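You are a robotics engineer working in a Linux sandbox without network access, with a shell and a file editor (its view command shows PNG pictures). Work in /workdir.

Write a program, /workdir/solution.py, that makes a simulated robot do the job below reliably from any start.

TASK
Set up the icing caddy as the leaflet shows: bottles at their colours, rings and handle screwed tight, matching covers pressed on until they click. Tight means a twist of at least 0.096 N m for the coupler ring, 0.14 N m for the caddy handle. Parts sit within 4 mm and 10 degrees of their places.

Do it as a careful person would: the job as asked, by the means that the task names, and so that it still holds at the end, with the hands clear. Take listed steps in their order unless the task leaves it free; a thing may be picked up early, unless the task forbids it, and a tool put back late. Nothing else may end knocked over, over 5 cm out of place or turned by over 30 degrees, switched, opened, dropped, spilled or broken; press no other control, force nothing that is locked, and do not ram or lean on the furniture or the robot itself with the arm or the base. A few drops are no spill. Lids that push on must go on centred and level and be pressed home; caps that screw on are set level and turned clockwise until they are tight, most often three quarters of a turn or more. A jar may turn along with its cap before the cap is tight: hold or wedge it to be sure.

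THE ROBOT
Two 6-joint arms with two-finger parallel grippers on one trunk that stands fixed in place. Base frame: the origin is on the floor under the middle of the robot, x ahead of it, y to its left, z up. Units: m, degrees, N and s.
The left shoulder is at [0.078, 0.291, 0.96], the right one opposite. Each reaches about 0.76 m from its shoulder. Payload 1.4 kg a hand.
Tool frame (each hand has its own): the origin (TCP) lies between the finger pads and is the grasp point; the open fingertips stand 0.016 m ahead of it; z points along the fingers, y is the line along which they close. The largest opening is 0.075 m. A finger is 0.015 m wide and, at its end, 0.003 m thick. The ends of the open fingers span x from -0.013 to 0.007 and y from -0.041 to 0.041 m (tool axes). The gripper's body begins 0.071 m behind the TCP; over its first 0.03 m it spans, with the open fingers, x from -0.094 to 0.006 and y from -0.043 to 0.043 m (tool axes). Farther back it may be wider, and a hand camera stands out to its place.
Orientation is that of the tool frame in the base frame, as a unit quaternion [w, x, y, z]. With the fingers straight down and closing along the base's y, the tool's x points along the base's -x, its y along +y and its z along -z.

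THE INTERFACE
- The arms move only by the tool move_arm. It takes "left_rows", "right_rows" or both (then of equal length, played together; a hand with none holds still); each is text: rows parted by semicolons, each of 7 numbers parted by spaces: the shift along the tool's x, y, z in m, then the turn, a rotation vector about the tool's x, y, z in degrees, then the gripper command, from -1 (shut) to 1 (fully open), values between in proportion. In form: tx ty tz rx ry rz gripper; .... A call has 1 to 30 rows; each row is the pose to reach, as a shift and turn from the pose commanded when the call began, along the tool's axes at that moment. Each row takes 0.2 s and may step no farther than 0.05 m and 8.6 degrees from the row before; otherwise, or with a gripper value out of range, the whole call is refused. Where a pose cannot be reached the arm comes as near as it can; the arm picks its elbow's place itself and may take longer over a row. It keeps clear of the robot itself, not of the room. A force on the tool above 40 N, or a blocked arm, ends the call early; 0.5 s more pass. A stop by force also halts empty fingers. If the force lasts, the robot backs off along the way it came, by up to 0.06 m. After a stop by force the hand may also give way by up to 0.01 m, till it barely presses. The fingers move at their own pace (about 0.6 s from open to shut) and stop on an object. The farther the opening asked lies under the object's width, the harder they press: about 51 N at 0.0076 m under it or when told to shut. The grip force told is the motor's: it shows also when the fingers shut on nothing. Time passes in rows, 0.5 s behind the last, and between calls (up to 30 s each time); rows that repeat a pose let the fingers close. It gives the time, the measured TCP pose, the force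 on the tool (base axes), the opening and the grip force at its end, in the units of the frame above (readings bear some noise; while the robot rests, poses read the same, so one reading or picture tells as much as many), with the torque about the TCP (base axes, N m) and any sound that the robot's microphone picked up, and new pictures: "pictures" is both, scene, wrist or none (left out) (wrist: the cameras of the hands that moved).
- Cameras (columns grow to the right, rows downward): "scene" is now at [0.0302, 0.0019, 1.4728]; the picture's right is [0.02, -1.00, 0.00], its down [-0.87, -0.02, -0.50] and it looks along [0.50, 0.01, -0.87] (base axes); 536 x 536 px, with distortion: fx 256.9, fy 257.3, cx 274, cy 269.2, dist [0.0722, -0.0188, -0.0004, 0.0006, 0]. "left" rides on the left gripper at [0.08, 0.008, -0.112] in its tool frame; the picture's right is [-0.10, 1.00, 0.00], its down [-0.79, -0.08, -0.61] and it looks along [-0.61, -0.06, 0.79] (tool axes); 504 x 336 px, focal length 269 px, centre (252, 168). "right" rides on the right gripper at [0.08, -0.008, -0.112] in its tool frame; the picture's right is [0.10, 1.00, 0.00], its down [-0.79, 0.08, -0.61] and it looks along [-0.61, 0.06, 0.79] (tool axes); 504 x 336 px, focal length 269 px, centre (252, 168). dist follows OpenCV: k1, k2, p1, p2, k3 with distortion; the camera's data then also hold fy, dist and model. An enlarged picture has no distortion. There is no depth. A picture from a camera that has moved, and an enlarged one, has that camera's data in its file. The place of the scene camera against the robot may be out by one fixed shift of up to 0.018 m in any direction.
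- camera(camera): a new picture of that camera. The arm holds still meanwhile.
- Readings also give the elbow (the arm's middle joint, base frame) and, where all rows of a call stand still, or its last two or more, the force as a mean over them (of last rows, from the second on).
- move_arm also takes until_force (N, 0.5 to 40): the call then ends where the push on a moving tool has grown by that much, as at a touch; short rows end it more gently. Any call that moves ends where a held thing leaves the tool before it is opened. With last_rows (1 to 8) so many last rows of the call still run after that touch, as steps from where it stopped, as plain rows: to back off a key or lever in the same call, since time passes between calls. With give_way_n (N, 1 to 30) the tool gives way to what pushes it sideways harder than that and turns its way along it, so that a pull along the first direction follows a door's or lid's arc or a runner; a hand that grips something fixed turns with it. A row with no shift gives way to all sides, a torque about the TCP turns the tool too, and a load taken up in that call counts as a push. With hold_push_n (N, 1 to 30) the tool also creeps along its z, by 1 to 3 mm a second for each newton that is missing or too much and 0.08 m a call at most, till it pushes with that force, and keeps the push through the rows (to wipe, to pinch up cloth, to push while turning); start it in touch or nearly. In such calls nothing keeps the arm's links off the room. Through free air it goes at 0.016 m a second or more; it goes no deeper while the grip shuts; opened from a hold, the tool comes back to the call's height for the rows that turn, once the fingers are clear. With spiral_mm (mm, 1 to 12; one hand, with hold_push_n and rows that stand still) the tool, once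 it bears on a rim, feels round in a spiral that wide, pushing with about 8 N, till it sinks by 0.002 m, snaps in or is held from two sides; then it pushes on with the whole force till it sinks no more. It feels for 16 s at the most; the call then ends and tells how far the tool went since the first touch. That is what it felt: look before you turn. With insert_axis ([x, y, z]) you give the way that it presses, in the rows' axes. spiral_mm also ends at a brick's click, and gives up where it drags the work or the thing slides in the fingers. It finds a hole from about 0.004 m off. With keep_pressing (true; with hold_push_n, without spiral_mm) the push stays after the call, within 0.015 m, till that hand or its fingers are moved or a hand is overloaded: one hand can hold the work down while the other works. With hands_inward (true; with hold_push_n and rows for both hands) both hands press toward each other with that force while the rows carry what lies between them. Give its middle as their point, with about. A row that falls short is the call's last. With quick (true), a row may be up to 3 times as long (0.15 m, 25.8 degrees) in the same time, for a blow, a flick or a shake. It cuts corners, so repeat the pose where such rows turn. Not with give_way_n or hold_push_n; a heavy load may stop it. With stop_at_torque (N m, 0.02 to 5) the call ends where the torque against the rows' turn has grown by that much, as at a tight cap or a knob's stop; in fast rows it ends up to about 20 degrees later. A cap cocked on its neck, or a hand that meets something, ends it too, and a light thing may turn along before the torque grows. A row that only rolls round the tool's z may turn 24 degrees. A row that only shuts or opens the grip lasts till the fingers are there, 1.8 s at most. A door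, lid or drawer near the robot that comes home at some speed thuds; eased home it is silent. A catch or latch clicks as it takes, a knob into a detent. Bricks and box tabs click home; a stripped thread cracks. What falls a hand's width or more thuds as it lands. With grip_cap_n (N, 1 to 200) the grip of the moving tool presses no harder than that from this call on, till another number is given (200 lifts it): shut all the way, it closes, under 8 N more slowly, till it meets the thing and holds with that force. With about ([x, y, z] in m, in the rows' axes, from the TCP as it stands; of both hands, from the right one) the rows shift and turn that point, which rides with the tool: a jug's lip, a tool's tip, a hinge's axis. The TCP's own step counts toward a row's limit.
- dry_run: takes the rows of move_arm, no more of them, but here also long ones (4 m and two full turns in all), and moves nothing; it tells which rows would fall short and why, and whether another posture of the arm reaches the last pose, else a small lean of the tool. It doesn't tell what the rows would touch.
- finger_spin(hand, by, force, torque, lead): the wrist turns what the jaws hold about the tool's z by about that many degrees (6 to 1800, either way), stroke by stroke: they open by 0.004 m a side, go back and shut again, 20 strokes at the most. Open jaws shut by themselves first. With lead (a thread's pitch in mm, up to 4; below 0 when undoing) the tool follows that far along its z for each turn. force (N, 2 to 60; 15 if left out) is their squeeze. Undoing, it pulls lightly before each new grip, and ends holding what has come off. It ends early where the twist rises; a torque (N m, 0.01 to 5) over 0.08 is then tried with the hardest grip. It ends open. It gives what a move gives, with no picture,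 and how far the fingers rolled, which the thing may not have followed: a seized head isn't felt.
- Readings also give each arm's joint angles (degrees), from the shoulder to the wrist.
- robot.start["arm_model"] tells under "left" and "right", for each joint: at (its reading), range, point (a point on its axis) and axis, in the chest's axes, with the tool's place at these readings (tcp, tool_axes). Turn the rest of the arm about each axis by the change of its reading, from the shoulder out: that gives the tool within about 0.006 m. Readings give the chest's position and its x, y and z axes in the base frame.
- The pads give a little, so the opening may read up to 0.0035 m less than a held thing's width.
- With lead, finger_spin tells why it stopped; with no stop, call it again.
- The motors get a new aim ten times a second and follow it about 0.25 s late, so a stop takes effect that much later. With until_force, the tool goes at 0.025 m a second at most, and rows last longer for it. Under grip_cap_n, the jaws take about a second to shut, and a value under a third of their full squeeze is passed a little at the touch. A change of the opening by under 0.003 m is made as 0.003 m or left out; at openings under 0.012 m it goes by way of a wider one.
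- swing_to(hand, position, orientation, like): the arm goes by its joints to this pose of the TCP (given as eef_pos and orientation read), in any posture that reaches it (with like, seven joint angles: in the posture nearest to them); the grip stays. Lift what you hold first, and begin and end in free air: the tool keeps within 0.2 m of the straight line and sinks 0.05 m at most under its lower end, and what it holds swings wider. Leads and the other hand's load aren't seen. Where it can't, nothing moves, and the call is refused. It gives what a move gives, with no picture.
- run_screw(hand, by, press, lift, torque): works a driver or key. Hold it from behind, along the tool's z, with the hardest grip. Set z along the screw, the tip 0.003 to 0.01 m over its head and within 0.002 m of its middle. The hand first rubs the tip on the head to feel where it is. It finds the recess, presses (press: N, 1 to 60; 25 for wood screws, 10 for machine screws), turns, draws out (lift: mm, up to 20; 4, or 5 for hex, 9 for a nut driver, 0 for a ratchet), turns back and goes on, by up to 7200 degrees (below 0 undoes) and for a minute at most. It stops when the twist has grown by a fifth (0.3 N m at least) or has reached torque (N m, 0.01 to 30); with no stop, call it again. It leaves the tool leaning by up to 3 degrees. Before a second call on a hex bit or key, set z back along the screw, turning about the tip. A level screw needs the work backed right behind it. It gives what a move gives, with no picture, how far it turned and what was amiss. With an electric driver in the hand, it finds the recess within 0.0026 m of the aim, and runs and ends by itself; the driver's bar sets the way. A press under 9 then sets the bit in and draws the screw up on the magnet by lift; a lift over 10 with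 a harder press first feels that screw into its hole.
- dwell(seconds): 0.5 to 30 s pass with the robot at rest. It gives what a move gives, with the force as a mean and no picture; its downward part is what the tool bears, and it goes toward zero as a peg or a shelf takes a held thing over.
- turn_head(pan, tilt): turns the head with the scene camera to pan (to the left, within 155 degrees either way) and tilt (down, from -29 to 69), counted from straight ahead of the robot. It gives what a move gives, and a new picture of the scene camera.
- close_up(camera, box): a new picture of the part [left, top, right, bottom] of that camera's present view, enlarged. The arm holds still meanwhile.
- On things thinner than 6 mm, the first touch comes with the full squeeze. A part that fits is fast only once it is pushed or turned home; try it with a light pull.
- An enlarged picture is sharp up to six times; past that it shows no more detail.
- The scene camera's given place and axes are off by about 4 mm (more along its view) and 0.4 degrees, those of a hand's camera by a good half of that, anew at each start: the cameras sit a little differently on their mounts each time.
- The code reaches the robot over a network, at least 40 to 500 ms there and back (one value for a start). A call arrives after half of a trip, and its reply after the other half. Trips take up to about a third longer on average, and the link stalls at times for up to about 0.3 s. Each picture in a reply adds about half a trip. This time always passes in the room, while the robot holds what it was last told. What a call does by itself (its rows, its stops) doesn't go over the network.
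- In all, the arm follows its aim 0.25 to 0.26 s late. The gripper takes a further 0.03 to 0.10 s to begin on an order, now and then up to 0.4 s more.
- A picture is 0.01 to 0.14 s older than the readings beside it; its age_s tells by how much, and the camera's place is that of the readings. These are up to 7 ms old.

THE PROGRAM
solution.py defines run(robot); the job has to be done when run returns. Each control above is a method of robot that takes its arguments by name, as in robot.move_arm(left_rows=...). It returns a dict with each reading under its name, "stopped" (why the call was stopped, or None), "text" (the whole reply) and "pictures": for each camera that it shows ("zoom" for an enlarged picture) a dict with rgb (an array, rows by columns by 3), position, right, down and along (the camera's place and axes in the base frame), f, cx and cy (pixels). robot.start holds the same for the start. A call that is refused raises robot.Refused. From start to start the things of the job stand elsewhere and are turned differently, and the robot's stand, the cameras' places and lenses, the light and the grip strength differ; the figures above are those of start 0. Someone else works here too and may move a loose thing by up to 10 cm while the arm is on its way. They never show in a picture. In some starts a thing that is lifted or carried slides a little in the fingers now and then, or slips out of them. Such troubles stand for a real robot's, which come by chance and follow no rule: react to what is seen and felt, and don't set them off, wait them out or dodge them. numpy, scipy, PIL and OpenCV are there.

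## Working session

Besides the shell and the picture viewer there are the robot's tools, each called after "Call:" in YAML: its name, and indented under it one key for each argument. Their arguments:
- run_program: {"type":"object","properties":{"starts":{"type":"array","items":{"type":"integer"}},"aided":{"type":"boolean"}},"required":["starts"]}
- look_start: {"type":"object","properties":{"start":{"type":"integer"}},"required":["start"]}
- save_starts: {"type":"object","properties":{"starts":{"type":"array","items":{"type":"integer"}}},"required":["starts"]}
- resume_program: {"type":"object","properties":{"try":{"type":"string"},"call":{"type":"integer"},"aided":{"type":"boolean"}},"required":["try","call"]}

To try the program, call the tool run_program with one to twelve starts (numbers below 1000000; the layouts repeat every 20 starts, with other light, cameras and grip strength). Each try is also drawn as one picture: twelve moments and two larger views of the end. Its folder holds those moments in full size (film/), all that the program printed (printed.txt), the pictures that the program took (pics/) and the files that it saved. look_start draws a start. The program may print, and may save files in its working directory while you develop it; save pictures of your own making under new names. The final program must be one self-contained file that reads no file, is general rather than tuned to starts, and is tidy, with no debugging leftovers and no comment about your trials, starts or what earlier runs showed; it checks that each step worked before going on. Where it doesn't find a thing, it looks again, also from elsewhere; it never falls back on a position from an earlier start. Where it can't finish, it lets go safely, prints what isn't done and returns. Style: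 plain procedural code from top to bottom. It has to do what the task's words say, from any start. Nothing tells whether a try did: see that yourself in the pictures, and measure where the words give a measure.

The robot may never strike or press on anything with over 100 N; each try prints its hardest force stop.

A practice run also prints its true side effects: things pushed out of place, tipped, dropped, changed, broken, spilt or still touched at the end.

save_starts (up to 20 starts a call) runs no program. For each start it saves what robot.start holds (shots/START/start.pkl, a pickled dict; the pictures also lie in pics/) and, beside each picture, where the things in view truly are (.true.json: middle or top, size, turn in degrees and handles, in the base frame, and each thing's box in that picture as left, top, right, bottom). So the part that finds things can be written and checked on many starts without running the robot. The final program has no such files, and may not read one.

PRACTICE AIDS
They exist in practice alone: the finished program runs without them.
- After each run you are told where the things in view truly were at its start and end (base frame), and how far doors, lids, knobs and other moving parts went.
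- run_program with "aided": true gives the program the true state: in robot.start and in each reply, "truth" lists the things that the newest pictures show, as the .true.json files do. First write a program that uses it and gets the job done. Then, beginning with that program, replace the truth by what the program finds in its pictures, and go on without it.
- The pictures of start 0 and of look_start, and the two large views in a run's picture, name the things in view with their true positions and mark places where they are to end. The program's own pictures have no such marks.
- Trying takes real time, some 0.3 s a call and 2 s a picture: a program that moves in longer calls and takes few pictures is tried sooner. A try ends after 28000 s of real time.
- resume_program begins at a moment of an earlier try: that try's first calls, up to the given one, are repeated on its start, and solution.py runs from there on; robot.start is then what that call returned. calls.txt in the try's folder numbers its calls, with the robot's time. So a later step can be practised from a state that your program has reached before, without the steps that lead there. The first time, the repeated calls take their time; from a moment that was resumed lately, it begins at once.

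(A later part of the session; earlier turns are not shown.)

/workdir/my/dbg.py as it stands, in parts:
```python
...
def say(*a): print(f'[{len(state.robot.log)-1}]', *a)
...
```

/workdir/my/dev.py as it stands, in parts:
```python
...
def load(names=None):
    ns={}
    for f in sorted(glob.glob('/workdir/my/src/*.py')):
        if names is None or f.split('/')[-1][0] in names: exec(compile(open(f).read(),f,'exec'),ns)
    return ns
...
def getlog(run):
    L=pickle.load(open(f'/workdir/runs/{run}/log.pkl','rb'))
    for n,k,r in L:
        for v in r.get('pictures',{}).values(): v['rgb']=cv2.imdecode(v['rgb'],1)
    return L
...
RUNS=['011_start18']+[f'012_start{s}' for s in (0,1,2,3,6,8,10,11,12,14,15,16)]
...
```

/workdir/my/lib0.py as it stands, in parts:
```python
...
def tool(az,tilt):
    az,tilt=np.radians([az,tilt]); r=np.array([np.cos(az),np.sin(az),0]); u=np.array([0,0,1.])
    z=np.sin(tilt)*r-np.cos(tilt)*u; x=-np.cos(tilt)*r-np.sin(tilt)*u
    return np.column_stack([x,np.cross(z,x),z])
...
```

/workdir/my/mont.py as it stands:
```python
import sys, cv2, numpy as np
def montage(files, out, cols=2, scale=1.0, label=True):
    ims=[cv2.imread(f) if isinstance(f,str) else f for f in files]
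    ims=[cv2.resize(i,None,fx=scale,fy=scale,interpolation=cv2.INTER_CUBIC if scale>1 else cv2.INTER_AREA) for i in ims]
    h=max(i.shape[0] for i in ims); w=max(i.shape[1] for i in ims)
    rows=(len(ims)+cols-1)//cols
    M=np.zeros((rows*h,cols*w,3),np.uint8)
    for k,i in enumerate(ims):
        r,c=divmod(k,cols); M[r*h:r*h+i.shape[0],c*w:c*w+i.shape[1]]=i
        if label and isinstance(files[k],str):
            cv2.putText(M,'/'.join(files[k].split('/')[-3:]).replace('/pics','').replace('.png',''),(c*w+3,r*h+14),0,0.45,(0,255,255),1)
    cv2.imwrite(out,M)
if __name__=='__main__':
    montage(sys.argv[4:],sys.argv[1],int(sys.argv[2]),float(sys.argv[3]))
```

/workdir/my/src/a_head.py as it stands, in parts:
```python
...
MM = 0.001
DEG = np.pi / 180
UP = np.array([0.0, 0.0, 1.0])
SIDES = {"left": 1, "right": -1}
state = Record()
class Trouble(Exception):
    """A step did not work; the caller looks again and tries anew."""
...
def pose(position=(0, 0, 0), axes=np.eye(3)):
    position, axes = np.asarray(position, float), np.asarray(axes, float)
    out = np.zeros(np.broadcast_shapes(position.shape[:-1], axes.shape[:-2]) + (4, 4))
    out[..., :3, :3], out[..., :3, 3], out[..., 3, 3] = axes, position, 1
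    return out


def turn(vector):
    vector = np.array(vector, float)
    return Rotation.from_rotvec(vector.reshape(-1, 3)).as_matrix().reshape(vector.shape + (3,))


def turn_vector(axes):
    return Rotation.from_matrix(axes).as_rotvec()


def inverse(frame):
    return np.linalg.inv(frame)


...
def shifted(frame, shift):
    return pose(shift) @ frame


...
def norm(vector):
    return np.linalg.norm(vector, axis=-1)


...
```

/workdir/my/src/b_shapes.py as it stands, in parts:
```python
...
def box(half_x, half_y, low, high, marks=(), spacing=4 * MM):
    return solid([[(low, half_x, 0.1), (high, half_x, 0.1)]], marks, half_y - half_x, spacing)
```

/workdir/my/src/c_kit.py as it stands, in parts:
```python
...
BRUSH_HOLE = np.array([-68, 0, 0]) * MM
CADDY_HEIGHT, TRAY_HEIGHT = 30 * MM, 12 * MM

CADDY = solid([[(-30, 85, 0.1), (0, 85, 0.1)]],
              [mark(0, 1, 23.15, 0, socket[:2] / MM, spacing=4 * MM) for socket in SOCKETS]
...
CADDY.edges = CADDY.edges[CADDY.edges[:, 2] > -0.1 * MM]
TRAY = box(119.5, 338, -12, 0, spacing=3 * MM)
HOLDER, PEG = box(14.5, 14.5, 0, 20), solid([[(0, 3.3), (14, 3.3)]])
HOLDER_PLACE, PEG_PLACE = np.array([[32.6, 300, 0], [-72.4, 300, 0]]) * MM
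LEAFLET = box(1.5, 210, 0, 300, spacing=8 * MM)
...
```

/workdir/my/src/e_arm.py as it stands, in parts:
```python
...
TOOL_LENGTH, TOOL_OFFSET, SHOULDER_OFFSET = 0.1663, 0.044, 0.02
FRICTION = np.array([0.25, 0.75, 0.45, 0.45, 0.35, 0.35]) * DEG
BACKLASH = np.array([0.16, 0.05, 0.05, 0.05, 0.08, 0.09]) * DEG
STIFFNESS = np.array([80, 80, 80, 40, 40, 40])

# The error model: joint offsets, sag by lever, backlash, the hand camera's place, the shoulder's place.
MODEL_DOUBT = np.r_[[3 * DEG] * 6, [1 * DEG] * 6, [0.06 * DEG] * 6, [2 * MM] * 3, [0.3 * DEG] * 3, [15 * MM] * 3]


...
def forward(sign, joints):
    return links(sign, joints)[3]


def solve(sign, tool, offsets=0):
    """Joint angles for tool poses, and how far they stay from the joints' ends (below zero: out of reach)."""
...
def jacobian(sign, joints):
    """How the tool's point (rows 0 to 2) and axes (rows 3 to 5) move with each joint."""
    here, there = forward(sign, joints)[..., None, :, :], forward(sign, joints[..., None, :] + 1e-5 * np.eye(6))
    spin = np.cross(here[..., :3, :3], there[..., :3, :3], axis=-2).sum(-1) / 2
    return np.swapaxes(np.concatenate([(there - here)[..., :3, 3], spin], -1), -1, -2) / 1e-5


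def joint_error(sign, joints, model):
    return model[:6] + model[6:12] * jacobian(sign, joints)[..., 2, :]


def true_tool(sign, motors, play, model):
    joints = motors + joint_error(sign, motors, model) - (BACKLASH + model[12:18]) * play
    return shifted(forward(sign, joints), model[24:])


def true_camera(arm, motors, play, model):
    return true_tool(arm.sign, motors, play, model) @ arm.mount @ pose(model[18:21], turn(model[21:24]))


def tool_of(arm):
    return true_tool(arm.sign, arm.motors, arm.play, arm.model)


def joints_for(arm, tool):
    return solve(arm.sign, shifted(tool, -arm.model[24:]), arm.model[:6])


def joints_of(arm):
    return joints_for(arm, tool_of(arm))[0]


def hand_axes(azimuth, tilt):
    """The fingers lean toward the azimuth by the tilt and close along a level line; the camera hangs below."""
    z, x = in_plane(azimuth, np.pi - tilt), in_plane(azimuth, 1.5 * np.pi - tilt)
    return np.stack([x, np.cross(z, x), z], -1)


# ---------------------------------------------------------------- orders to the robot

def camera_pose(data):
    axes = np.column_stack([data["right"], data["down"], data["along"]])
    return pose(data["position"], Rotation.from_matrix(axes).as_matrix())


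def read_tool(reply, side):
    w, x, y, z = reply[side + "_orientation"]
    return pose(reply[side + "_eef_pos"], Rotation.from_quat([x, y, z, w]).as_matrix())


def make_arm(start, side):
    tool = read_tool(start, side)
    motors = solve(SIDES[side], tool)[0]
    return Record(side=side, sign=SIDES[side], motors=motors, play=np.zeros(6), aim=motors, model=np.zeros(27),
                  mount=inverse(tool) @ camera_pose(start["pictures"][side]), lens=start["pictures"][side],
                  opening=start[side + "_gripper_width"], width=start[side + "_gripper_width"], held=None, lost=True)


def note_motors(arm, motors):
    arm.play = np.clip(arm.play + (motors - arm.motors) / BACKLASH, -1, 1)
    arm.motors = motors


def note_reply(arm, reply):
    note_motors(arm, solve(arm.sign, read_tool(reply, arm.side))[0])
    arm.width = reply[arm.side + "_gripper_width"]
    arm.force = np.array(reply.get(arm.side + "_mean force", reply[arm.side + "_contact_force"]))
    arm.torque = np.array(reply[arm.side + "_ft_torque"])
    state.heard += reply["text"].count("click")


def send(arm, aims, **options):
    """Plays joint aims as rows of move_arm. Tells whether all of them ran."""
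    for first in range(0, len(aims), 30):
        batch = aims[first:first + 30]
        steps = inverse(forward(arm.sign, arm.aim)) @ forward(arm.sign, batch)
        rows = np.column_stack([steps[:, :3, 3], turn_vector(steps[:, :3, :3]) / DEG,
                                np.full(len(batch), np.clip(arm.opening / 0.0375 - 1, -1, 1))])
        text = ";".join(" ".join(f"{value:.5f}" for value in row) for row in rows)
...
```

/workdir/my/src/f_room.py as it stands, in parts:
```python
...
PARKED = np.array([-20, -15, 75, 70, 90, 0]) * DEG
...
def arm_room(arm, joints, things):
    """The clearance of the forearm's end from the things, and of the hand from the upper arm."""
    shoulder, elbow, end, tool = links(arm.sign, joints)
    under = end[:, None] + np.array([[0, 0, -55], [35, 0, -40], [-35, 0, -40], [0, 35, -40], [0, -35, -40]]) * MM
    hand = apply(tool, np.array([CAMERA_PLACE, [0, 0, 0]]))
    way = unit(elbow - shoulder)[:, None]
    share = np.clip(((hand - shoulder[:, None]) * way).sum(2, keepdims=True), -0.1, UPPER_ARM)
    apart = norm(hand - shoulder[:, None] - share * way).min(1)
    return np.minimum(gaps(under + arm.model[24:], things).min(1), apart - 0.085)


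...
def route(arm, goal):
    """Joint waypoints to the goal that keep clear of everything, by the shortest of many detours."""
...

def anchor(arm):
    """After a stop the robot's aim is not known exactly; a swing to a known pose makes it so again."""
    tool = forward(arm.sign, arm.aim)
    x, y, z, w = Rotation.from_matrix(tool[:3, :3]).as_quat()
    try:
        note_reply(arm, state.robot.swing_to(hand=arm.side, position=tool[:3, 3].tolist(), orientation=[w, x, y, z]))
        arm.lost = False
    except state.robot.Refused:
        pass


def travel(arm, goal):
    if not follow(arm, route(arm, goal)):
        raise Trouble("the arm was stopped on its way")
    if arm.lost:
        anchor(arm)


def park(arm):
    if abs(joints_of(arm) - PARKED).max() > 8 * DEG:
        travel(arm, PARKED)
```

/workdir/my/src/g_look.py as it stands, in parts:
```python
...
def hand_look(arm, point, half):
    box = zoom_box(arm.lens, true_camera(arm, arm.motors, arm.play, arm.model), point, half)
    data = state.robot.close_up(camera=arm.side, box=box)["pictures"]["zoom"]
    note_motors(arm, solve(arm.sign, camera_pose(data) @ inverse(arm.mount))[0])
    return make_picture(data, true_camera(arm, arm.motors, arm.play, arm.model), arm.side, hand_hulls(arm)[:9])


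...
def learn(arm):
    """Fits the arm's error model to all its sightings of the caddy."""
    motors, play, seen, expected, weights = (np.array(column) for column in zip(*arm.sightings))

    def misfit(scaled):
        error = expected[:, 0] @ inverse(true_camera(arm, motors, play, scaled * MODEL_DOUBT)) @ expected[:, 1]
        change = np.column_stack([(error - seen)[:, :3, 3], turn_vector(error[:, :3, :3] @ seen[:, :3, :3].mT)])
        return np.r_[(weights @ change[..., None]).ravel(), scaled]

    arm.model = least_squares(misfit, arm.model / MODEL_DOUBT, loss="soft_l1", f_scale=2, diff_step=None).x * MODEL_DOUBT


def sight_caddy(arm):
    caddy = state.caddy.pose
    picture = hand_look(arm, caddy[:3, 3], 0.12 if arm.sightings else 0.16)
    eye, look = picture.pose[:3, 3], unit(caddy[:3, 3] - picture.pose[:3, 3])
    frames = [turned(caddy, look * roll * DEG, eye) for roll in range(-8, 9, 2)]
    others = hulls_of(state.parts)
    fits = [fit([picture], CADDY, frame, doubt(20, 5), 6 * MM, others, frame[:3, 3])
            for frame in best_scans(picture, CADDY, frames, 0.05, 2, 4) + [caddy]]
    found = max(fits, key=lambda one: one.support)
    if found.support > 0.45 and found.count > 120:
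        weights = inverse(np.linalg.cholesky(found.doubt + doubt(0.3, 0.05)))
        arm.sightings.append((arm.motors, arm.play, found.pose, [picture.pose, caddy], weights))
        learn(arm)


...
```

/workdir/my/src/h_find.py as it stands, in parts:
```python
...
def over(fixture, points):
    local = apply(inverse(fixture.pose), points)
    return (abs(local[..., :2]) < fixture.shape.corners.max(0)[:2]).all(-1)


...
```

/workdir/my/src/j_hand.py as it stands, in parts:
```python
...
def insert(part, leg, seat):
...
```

```bash
cd /workdir && cat > my/a2.py <<'EOF'
import sys; sys.path.insert(0,'/workdir/my')
from dev import *
g=load('abce'); out=pickle.load(open(f'runs/{sys.argv[1]}/out.pkl','rb'))
np.set_printoptions(precision=2)
import itertools
for (m,b),grp in itertools.groupby(out,key=lambda o:(o[0],tuple(o[1]))):
    grp=list(grp); b=np.array(b)
    if m.startswith('pulse'): print(m,grp[0][2]/np.degrees(grp[0][4]),grp[0][3]*1000); continue
    q=np.array([o[2] for o in grp])-np.degrees(b); p=(np.array([o[3] for o in grp])-g['forward'](1,b)[:3,3])*1000
    print(m,'q mean',q.mean(0),'sd',q.std(0),'p mean',p.mean(0),'sd',p.std(0))
    if len(sys.argv)>2:
        for o,qq,pp in zip(grp,q,p): print('     ',o[4][0],qq,pp)
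EOF
python3 my/a2.py 015_start1 v
```

```text
none q mean [-0.05  0.2   0.35 -0.17 -0.42  0.28] sd [0.26 0.87 0.6  0.39 0.13 0.27] p mean [-0.55 -0.68 -3.91] sd [1.53 2.49 9.46]
      -1 [ 0.1  1.1  0.8 -0.5 -0.6  0.4] [ -0.46  -2.84 -15.01]
      1 [-0.3 -0.8  0.8 -0.2 -0.5  0.4] [-1.56  2.66  2.79]
      -1 [-0.4  1.  -0.4  0.6 -0.4  0.4] [ 1.84  1.76 -8.31]
      1 [ 0.3  1.1  0.8 -0.4 -0.2  0.3] [ -1.36  -3.74 -15.11]
      -1 [-0.2 -0.6 -0.6  0.  -0.3 -0.3] [0.94 0.76 9.59]
      -1 [ 0.2 -0.6  0.7 -0.5 -0.5  0.5] [-2.66 -2.64  2.59]
f12 q mean [-0.07  0.17 -0.12 -0.05  0.03  0.12] sd [0.05 0.11 0.12 0.13 0.07 0.04] p mean [ 0.95 -0.04 -0.58] sd [0.38 0.63 0.57]
      -1 [-0.1  0.1  0.  -0.2  0.1  0.1] [ 1.24  0.96 -0.41]
      1 [ 0.   0.3 -0.2  0.   0.1  0.2] [ 1.04 -0.94 -1.11]
      1 [-0.1  0.3 -0.3  0.1  0.1  0.1] [ 1.44  0.26 -1.01]
      -1 [-0.1  0.2 -0.2  0.1  0.   0.1] [ 0.94  0.26 -0.91]
      1 [ 0.   0.1  0.  -0.1 -0.1  0.1] [ 0.24 -0.64 -0.61]
      -1 [-0.1  0.   0.  -0.2  0.   0.1] [ 0.84 -0.14  0.59]
f20 q mean [-0.03  0.13  0.02  0.   -0.    0.12] sd [0.05 0.09 0.04 0.29 0.1  0.07] p mean [ 0.37  0.19 -1.33] sd [0.66 0.45 1.29]
      -1 [-0.1  0.   0.  -0.3 -0.2  0. ] [ 0.94 -0.04  0.69]
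      1 [0.  0.1 0.  0.6 0.1 0.2] [-1.06  1.06 -2.91]
      1 [0.  0.2 0.1 0.  0.  0.1] [ 0.34  0.06 -2.01]
      -1 [ 0.   0.1  0.  -0.1  0.1  0.2] [ 0.64 -0.04 -0.71]
      -1 [ 0.   0.1  0.  -0.2  0.   0.1] [ 0.64 -0.34 -0.41]
      -1 [-0.1  0.3  0.   0.   0.   0.1] [ 0.74  0.46 -2.61]
s10 q mean [-0.07  0.22 -0.13 -0.02  0.    0.03] sd [0.05 0.07 0.21 0.16 0.08 0.11] p mean [ 1.04  0.34 -0.96] sd [0.44 0.37 0.81]
      -1 [ 0.   0.1  0.2 -0.3  0.  -0.1] [ 0.54 -0.04 -1.31]
      -1 [-0.1  0.2 -0.1  0.   0.1  0.1] [ 1.14  0.46 -0.81]
      1 [ 0.   0.3 -0.1  0.1 -0.1  0.2] [ 0.44 -0.04 -2.51]
      -1 [-0.1  0.2 -0.2 -0.1  0.1  0. ] [ 1.74  0.86 -0.01]
      -1 [-0.1  0.2 -0.1  0.  -0.1 -0.1] [ 1.14  0.76 -0.81]
      1 [-0.1  0.3 -0.5  0.2  0.   0.1] [ 1.24  0.06 -0.31]
pulse1_1 [-0.4   0.09 -0.29  0.   -0.22  0.  ] [ 0.7 -0.2  0.9]
pulse1_1.5 [ 0.    0.28 -0.43  0.    0.    0.  ] [ 1.  -0.9 -0.5]
pulse1_2 [ 0.4   0.28  0.   -0.67  0.67  0.  ] [ 1.8 -1.1 -1.7]
pulse1_2.5 [ 0.    0.76 -1.29  0.17 -0.22  0.67] [ 2.1 -1.9 -1.7]
pulse1_3 [ 0.    0.85 -0.14 -2.    0.44  0.  ] [ 4.5 -2.1 -3.2]
pulse2_1 [ 0.    0.38 -0.71  0.   -0.22  0.  ] [ 2.2 -1.2  0.1]
pulse2_1.5 [ 0.    0.57 -0.57 -0.5   0.    0.  ] [ 2.5 -1.7 -2.3]
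pulse2_2 [ 0.    1.14 -1.   -0.5   0.    0.33] [ 3.5 -2.5 -4.9]
pulse2_2.5 [ 0.8   0.76 -0.29 -1.    1.11  0.33] [ 2.6 -1.8 -4.6]
pulse2_3 [ 0.4   0.85 -0.86 -0.67 -0.22  0.33] [ 3.4 -3.5 -2.4]
none q mean [-0.08 -0.17  0.13  0.15 -0.12  0.25] sd [0.29 0.65 0.63 0.57 0.38 0.34] p mean [-1.04  0.37 -0.25] sd [1.75 2.68 4.22]
      1 [ 0.3 -0.6 -0.5  0.2  0.4 -0.3] [ 1.1  -1.2   7.69]
      -1 [-0.3 -0.8  1.1 -0.8 -0.4  0.6] [-2.4   1.6   1.09]
      1 [-0.4  0.8 -0.4  0.5 -0.5  0.5] [ 0.8   1.7  -5.01]
      -1 [ 0.1 -0.6  0.6 -0.4 -0.4  0.3] [-2.5  -2.3   0.99]
      1 [-0.4 -0.5  0.5  0.8  0.4 -0.1] [-3.3   5.   -2.31]
      -1 [ 0.2  0.7 -0.5  0.6 -0.2  0.5] [ 0.1  -2.6  -3.91]
f12 q mean [-0.07  0.17 -0.13  0.1   0.15  0.08] sd [0.07 0.05 0.07 0.22 0.13 0.09] p mean [ 0.5   0.8  -0.78] sd [0.38 0.54 0.47]
      -1 [-0.1  0.2  0.  -0.2  0.3  0.2] [ 0.8   1.1  -1.41]
      1 [-0.1  0.1 -0.1  0.   0.   0. ] [ 0.4   0.3  -0.51]
      1 [-0.1  0.2 -0.2  0.2  0.2  0. ] [ 0.7   1.3  -0.41]
      -1 [-0.1  0.2 -0.2  0.   0.   0.2] [ 0.8   0.8  -0.71]
      1 [-0.1  0.1 -0.1  0.5  0.1  0.1] [-0.3   1.4  -1.41]
      1 [ 0.1  0.2 -0.2  0.1  0.3  0. ] [ 0.6  -0.1  -0.21]
f20 q mean [ 0.02  0.12  0.    0.23  0.27 -0.02] sd [0.07 0.04 0.12 0.14 0.05 0.07] p mean [-0.4   0.72 -1.86] sd [0.37 0.28 0.61]
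      -1 [0.  0.1 0.1 0.1 0.3 0. ] [-0.4   1.2  -2.41]
      -1 [0.  0.1 0.2 0.2 0.3 0. ] [-0.9   0.7  -2.31]
      1 [-0.1  0.1 -0.1  0.3  0.2 -0.1] [-0.    0.9  -1.11]
      1 [ 0.   0.1 -0.1  0.1  0.2 -0.1] [ 0.1   0.7  -1.01]
      1 [ 0.1  0.2 -0.1  0.5  0.3  0.1] [-0.8   0.4  -2.51]
      -1 [0.1 0.1 0.  0.2 0.3 0. ] [-0.4   0.4  -1.81]
s10 q mean [-0.05  0.15 -0.07  0.05  0.13  0.08] sd [0.08 0.05 0.2  0.24 0.12 0.12] p mean [ 0.23  0.63 -1.2 ] sd [1.05 0.22 1.31]
      1 [0.  0.2 0.  0.1 0.2 0. ] [-0.3   0.7  -2.01]
      1 [-0.1  0.2  0.1 -0.4  0.1  0.1] [ 0.6   0.9  -1.41]
      1 [-0.2  0.2 -0.4  0.1 -0.1  0.1] [1.7  0.8  0.79]
      -1 [ 0.   0.1 -0.2  0.   0.3 -0.1] [ 1.    0.6  -0.11]
      1 [ 0.   0.1 -0.1  0.1  0.1  0.3] [-0.    0.2  -1.11]
      1 [0.  0.1 0.2 0.4 0.2 0.1] [-1.6   0.6  -3.31]
pulse1_1 [-0.4   0.11 -0.14  0.    0.    0.  ] [0.6 0.5 0.3]
pulse1_1.5 [ 0.    0.32 -0.29 -0.17  0.    0.33] [ 1.3 -0.5 -0.4]
pulse1_2 [ 0.4   0.53 -0.29 -0.17  0.44  0.  ] [ 1.5  0.1 -1.7]
pulse1_2.5 [ 0.8   0.74 -0.57 -0.5   0.89  0.67] [ 2.6 -0.5 -2.1]
pulse1_3 [ 0.4   0.95 -1.14 -0.5   0.89  0.67] [ 4.4 -0.5 -0.5]
pulse2_1 [ 0.    0.32 -0.43  0.    0.    0.  ] [ 1.4  0.5 -0.2]
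pulse2_1.5 [ 0.8   0.53 -0.14 -0.67  0.89  0.33] [ 1.9 -0.4 -2.3]
pulse2_2 [-0.4   0.74 -0.57 -0.83  0.    1.  ] [ 3.  -0.7 -0.5]
pulse2_2.5 [ 0.    0.74 -0.29 -1.5   0.22  0.67] [ 3.8  0.5 -1.1]
pulse2_3 [ 0.    0.63 -0.43 -0.83 -0.22  1.  ] [ 2.7 -1.6 -1.3]
```

```bash
cd /workdir
python3 - <<'EOF'
import sys; sys.path.insert(0,'/workdir/my')
from dev import *
L=getlog('013_start7')
for i in (255,256,257):
    n,k,r=L[i]; print(i,n,{a:b for a,b in k.items() if 'rows' not in a}); print({a:b for a,b in r.items() if a.startswith('left') })
print(L[256][2]['text'][:1500])
EOF
ls runs/013_start7/dbg | grep jpg | tr '\n' ' '
```

```text
255 move_arm {}
{'left_eef_pos': [0.3147, -0.2087, 0.78], 'left_orientation': [0.233, 0.492, 0.827, -0.138], 'left_contact_force': [-0.4, 1.3, -0.5], 'left_ft_torque': [-0.03, -0.03, 0.04], 'left_gripper_width': 0.0439, 'left_grip_force': 0.0, 'left_joint angles': [63.6, 58.6, 0.0, 66.0, 24.0, 91.3, 1.8], 'left_elbow': [0.169, 0.0801, 1.0981], "left joints allow a turn about the tool's z of": [120.0, -120.0]}
256 move_arm {'grip_cap_n': 35}
{'left_eef_pos': [0.3158, -0.2109, 0.7865], 'left_orientation': [0.237, 0.493, 0.826, -0.14], 'left_contact_force': [0.2, -1.5, 0.5], 'left_mean force': [-0.13, 0.46, -0.28], 'left_ft_torque': [0.01, 0.03, 0.0], 'left_gripper_width': 0.0226, 'left_grip_force': 32.3, 'left_joint angles': [63.6, 58.1, 0.0, 65.6, 24.3, 91.2, 1.6], 'left_elbow': [0.168, 0.0807, 1.0999], "left joints allow a turn about the tool's z of": [120.0, -120.0]}
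257 move_arm {}
{'left_eef_pos': [0.3145, -0.2068, 0.8127], 'left_orientation': [0.231, 0.494, 0.827, -0.136], 'left_contact_force': [-0.9, 0.4, -0.9], 'left_ft_torque': [-0.01, -0.04, -0.01], 'left_gripper_width': 0.0228, 'left_grip_force': 33.9, 'left_joint angles': [63.5, 55.6, 0.0, 63.8, 29.5, 91.1, 1.6], 'left_elbow': [0.166, 0.0871, 1.1089], "left joints allow a turn about the tool's z of": [120.0, -120.0]}
t: 486.1
left_eef_pos: [0.3158, -0.2109, 0.7865]
left_orientation: [0.237, 0.493, 0.826, -0.14]
left_contact_force: [0.2, -1.5, 0.5]
left_mean force: [-0.13, 0.46, -0.28]
left_ft_torque: [0.01, 0.03, 0.0]
left_gripper_width: 0.0226
left_grip_force: 32.3
left_joint angles: [63.6, 58.1, 0.0, 65.6, 24.3, 91.2, 1.6]
left_elbow: [0.168, 0.0807, 1.0999]
right_eef_pos: [0.3291, -0.4036, 1.2103]
right_orientation: [0.428, 0.125, 0.889, -0.102]
right_contact_force: [-0.3, -0.1, -0.2]
right_mean force: [0.47, 0.32, -0.69]
right_ft_torque: [-0.02, 0.04, -0.02]
right_gripper_width: 0.0603
right_grip_force: 0.0
right_joint angles: [-19.6, -16.1, 0.0, 74.9, 68.9, 91.3, -4.3]
right_elbow: [0.0101, -0.2819, 1.2139]
left joints allow a turn about the tool's z of: [120.0, -120.0]
chest position: [-0.0001, -0.0002, 0.96]
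chest axes: [[1.0, 0.0, 0.0], [0.0, 1.0, 0.0], [0.0, 0.0, 1.0]]
head pan, tilt: [0.0, 55.1]
stops so far: 1, the hardest at 40 N
stopped in row 1 (left hand): the force on the tool passed its limit at 40 N (the readings are from after the stop); the commanded pose is now the measured one
0068_loose.jpg 0079_seat.jpg 0083_seat.jpg 0091_seat.jpg 0109_loose.jpg 0122_seat.jpg 0127_seat.jpg 0135_seat.jpg 0147_loose.jpg 0157_seat.jpg 0162_seat.jpg 0170_seat.jpg 0182_loose.jpg 0195_seat.jpg 0200_seat.jpg 0208_seat.jpg 0219_loose.jpg 0226_seat.jpg 0231_seat.jpg 0239_seat.jpg 0250_loose.jpg 0261_seat.jpg 0266_seat.jpg 0274_seat.jpg 0285_loose.jpg 
```

```bash
cd /workdir && d=runs/013_start7/dbg; python3 my/mont.py tmp/m.png 2 0.95 $d/0109_loose.jpg $d/0127_seat.jpg $d/0250_loose.jpg $d/0266_seat.jpg
```

```text
(no output)
```

View /workdir/tmp/m.png

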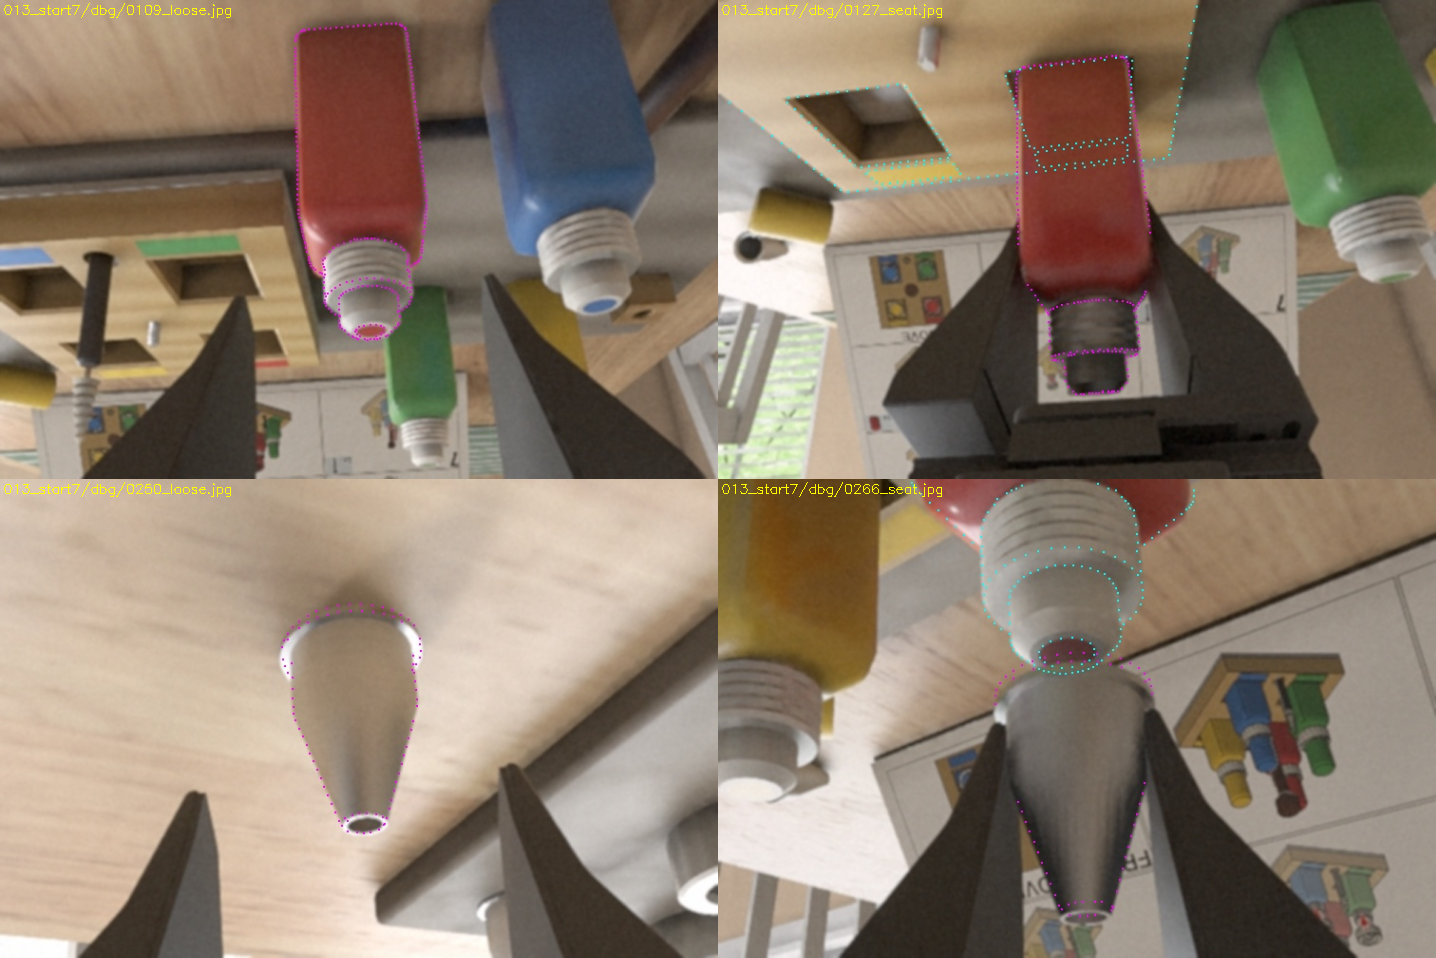

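```bash
cd /workdir && cp -r my/src my/src_ctx3 && python3 - <<'EOF'
import re
p='my/src/e_arm.py'; s=open(p).read()
s=s.replace('''FRICTION = np.array([0.25, 0.75, 0.45, 0.45, 0.35, 0.35]) * DEG
BACKLASH = np.array([0.16, 0.05, 0.05, 0.05, 0.08, 0.09]) * DEG
STIFFNESS = np.array([80, 80, 80, 40, 40, 40])

# The error model: joint offsets, sag by lever, backlash, the hand camera's place, the shoulder's place.
MODEL_DOUBT = np.r_[[3 * DEG] * 6, [1 * DEG] * 6, [0.06 * DEG] * 6, [2 * MM] * 3, [0.3 * DEG] * 3, [15 * MM] * 3]
''','''STIFFNESS = np.array([80, 80, 80, 40, 40, 40])

# The error model: joint offsets, sag by lever, the hand camera's place and axes, the shoulder's place.
MODEL_DOUBT = np.r_[[3 * DEG] * 6, [1 * DEG] * 6, [2 * MM] * 3, [0.3 * DEG] * 3, [15 * MM] * 3]
''')
a=s.index('def joint_error'); b=s.index('def hand_axes')
s=s[:a]+'''def joint_error(sign, joints, model):
    return model[:6] + model[6:12] * jacobian(sign, joints)[..., 2, :]


def true_tool(sign, motors, model):
    return shifted(forward(sign, motors + joint_error(sign, motors, model)), model[18:])


def true_camera(arm, motors, model):
    return true_tool(arm.sign, motors, model) @ arm.mount @ pose(model[12:15], turn(model[15:18]))


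def tool_of(arm):
    return true_tool(arm.sign, arm.motors, arm.model)


def joints_for(arm, tool):
    return solve(arm.sign, shifted(tool, -arm.model[18:]), arm.model[:6])


def joints_of(arm):
    return joints_for(arm, tool_of(arm))[0]


'''+s[b:]
a=s.index('# ---------------------------------------------------------------- orders')
s=s[:a]+'''# ---------------------------------------------------------------- orders to the robot

# A tremor of the aims keeps the joints from sticking; faded out, it leaves them in the middle of their friction.
TREMOR = np.array([1, 1, -1, -1, 1, 1])
FADE = np.r_[np.linspace(2.2, 0.8, 12), 0]
WEIGHTS = {"bottle": 1.2, "handle": 0.4}


def camera_pose(data):
    axes = np.column_stack([data["right"], data["down"], data["along"]])
    return pose(data["position"], Rotation.from_matrix(axes).as_matrix())


def read_motors(reply, side):
    """The joint readings, made finer by the tool's position, which is given with more digits."""
    motors = np.delete(reply[side + "_joint angles"], 2) * DEG
    slope = jacobian(SIDES[side], motors)[:3]
    rest = reply[side + "_eef_pos"] - forward(SIDES[side], motors)[:3, 3]
    return motors + slope.T @ np.linalg.solve(slope @ slope.T + 0.05 ** 2 * np.eye(3), rest)


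def make_arm(start, side):
    motors, lens, width = read_motors(start, side), start["pictures"][side], start[side + "_gripper_width"]
    return Record(side=side, sign=SIDES[side], motors=motors, aim=motors, model=np.zeros(21), lens=lens,
                  mount=inverse(forward(SIDES[side], motors)) @ camera_pose(lens), opening=width, width=width,
                  held=None, push=np.zeros(3), trim=np.zeros(3), retreat=None)


def send(arm, aims, **options):
    """Plays up to 30 joint aims as rows of move_arm. Tells whether all of them ran."""
    steps = inverse(forward(arm.sign, arm.aim)) @ forward(arm.sign, aims)
    rows = np.column_stack([steps[:, :3, 3], turn_vector(steps[:, :3, :3]) / DEG,
                            np.full(len(aims), np.clip(arm.opening / 0.0375 - 1, -1, 1))])
    text = ";".join(" ".join(f"{value:.5f}" for value in row) for row in rows)
    reply = state.robot.move_arm(**{arm.side + "_rows": text}, **options)
    cut_short = bool(reply["stopped"]) or any("out of reach" in key for key in reply)
    arm.motors, arm.width = read_motors(reply, arm.side), reply[arm.side + "_gripper_width"]
    arm.torque = np.array(reply[arm.side + "_ft_torque"])
    arm.aim = arm.motors if cut_short else aims[-1]
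    state.clicks += reply["text"].count("click")
    return not cut_short


def subdivide(sign, aims, pace):
    """Puts rows between the aims so that no step is longer than the pace allows (1 is the robot's limit)."""
    rows = []
    for start, end in zip(aims[:-1], aims[1:]):
        tools = forward(sign, np.linspace(start, end, 9))
        shift = norm(np.diff(tools[:, :3, 3], axis=0)).max() / 0.05
        spin = norm(turn_vector(tools[1:, :3, :3] @ np.swapaxes(tools[:-1, :3, :3], 1, 2))).max() / (8.6 * DEG)
        rows += list(np.linspace(start, end, int(8 * max(shift, spin) / pace) + 2)[1:])
    return np.array(rows)


def follow(arm, path, push=(0, 0, 0), fade=True, **options):
    """Takes the arm through true joint angles, a row each, while its push on the work grows to the given one."""
    slopes = jacobian(arm.sign, path)
    errors = joint_error(arm.sign, path - joint_error(arm.sign, path - arm.model[:6], arm.model), arm.model)
    forces = np.linspace(arm.push, push, len(path) + 1)[1:] + UP * WEIGHTS.get(arm.held and arm.held.kind, 0)
    aims = path - errors + (forces[:, None] @ slopes[:, :3])[:, 0] / STIFFNESS
    friction = (np.array([0.33, 0.25, 0.7, 0.6, 0.45, 0.33]) + 1.5 * abs(slopes[:, 2]) * np.eye(6)[1]) * DEG
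    lead = np.clip(np.diff(np.vstack([joints_of(arm), path]), axis=0) / friction, -1, 1)
    beat = (-1) ** np.arange(len(path) + len(FADE))[:, None] * TREMOR
    rows = aims + friction * (lead + 1.5 * (1 - abs(lead)) * beat[:len(path)])
    arm.push = np.array(push, float)
    for first in range(0, len(path), 16):
        last = min(first + 16, len(path)) - 1
        if fade and last == len(path) - 1:
            ending = aims[last] + friction[last] * FADE[:, None] * beat[len(path):]
        else:
            ending = aims[last] + friction[last] * lead[last]
        batch = subdivide(arm.sign, np.vstack([arm.aim, rows[first:last + 1], ending]), 0.97)
        if not all(send(arm, batch[k:k + 30], **options) for k in range(0, len(batch), 30)):
            arm.push = np.zeros(3)
            return False
    return True


def line(start, end, step):
    """Tool poses on the straight way from one pose to another."""
    spin = turn_vector(end[:3, :3] @ start[:3, :3].T)
    count = int(max(norm(end[:3, 3] - start[:3, 3]), norm(spin) * 0.2) / step) + 1
    share = np.arange(1, count + 1)[:, None] / count
    return pose(start[:3, 3] + share * (end[:3, 3] - start[:3, 3]), turn(share * spin) @ start[:3, :3])


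def trace(arm, tools, **options):
    joints, margin = joints_for(arm, shifted(tools, arm.trim))
    if margin.min() < -3 * DEG:
        raise Trouble("a move is out of reach")
    if not follow(arm, joints, **options):
        raise Trouble(f"the {arm.side} hand was stopped")


def glide(arm, tool, step=6 * MM, **options):
    trace(arm, line(tool_of(arm), tool, step), **options)


def reach(arm, tool, within=1 * MM):
    """Glides to a pose in free air and trims the aim by what is left over."""
    for _ in range(3):
        glide(arm, tool)
        rest = (tool - tool_of(arm))[:3, 3]
        arm.trim = np.clip(arm.trim + 0.6 * rest, -4 * MM, 4 * MM)
        if norm(rest) < within:
            break
    say("  reach", _, -rest / MM, round(norm(turn_vector(tool_of(arm)[:3, :3] @ tool[:3, :3].T)) / DEG, 2))
'''
open(p,'w').write(s)

p='my/src/f_room.py'; s=open(p).read()
s=s.replace('model[24:]','model[18:]')
a=s.index('def anchor'); b=s.index('def park')
s=s[:a]+'''def travel(arm, goal, fade=True):
    arm.trim = np.zeros(3)
    if not follow(arm, subdivide(arm.sign, np.vstack([joints_of(arm), route(arm, goal)]), 0.6), fade=fade):
        raise Trouble(f"the {arm.side} arm was stopped on its way")


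'''+s[b:].replace('travel(arm, PARKED)','travel(arm, PARKED, fade=False)')
open(p,'w').write(s)

p='my/src/g_look.py'; s=open(p).read()
s=s.replace('arm.motors, arm.play, arm.model','arm.motors, arm.model').replace('''    note_motors(arm, solve(arm.sign, camera_pose(data) @ inverse(arm.mount))[0])
''','''    arm.motors = solve(arm.sign, camera_pose(data) @ inverse(arm.mount))[0]
''').replace('motors, play, seen','motors, seen').replace('arm, motors, play, scaled','arm, motors, scaled').replace('(arm.motors, arm.play, found.pose','(arm.motors, found.pose').replace(', diff_step=None','')
open(p,'w').write(s)

p='my/src/c_kit.py'; s=open(p).read()
s=s.replace('30 * MM, 12 * MM','32.3 * MM, 12 * MM').replace('(-30, 85, 0.1)','(-32.3, 85, 0.1)').replace('box(119.5, 338,','box(120, 339.5,').replace('[[32.6, 300, 0], [-72.4, 300, 0]]','[[30, 300, 0], [-75, 300, 0]]')
open(p,'w').write(s)
EOF
python3 - <<'EOF'
import sys; sys.path.insert(0,'/workdir/my')
from dev import *
g=load('abce'); L=getlog('013_start7'); E=[];F=[]
for n,k,r in L:
    for s in ('left','right'):
        if s+'_joint angles' in r:
            q=np.delete(r[s+'_joint angles'],2)*np.pi/180
            w,x,y,z=r[s+'_orientation']; T=g['pose'](r[s+'_eef_pos'],g['Rotation'].from_quat([x,y,z,w]).as_matrix())
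            m=g['read_motors'](r,s); T1=g['forward'](g['SIDES'][s],m)
            E.append(np.r_[g['SIDES'][s],np.degrees(g['solve'](g['SIDES'][s],T)[0]-q),(T1-T)[:3,3]*1000,np.degrees(g['turn_vector'](T1[:3,:3]@T[:3,:3].T)),np.degrees(m-q)])
E=np.array(E); np.set_printoptions(precision=3)
for s in (1,-1): print(E[E[:,0]==s].mean(0)); print(E[E[:,0]==s].std(0))
for run in RUNS[:5]:
    st=pickle.load(open(f'runs/{run}/log.pkl','rb'))[0][2]
    print([np.round((np.linalg.inv(g['forward'](g['SIDES'][s],g['read_motors'](st,s)))@g['camera_pose'](st['pictures'][s]))[:3,2:].ravel(),4) for s in ('left',)], st['chest axes'][0], st['chest position'])
EOF
```

```text
[ 1.     0.01  -0.002  0.005 -0.008  0.013  0.    -0.     0.     0.    -0.009  0.003 -0.002  0.002  0.    -0.001 -0.001 -0.001  0.   ]
[0.    0.046 0.06  0.092 0.088 0.076 0.056 0.005 0.004 0.004 0.056 0.05  0.055 0.027 0.031 0.024 0.027 0.012 0.004]
[-1.     0.002 -0.006  0.004 -0.006  0.051 -0.002  0.001  0.003 -0.     0.022 -0.005  0.01  -0.02  -0.003 -0.002 -0.     0.011 -0.003]
[0.    0.044 0.06  0.091 0.085 0.074 0.046 0.005 0.004 0.003 0.041 0.052 0.044 0.027 0.027 0.023 0.026 0.015 0.004]
[array([-0.609,  0.079, -0.06 ,  0.008,  0.791, -0.112])] [1.0, -0.0002, 0.0] [-0.0002, -0.0, 0.96]
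[array([-0.609,  0.08 , -0.059,  0.008,  0.791, -0.112])] [1.0, -0.0002, 0.0] [0.0, 0.0, 0.9601]
[array([-0.61 ,  0.08 , -0.061,  0.008,  0.79 , -0.112])] [1.0, 0.0, 0.0] [-0.0002, -0.0001, 0.96]
[array([-0.609,  0.079, -0.06 ,  0.008,  0.791, -0.112])] [1.0, -0.0002, 0.0] [-0.0, 0.0001, 0.96]
[array([-0.61 ,  0.079, -0.06 ,  0.008,  0.79 , -0.112])] [1.0, -0.0002, 0.0] [-0.0, -0.0001, 0.9601]
```

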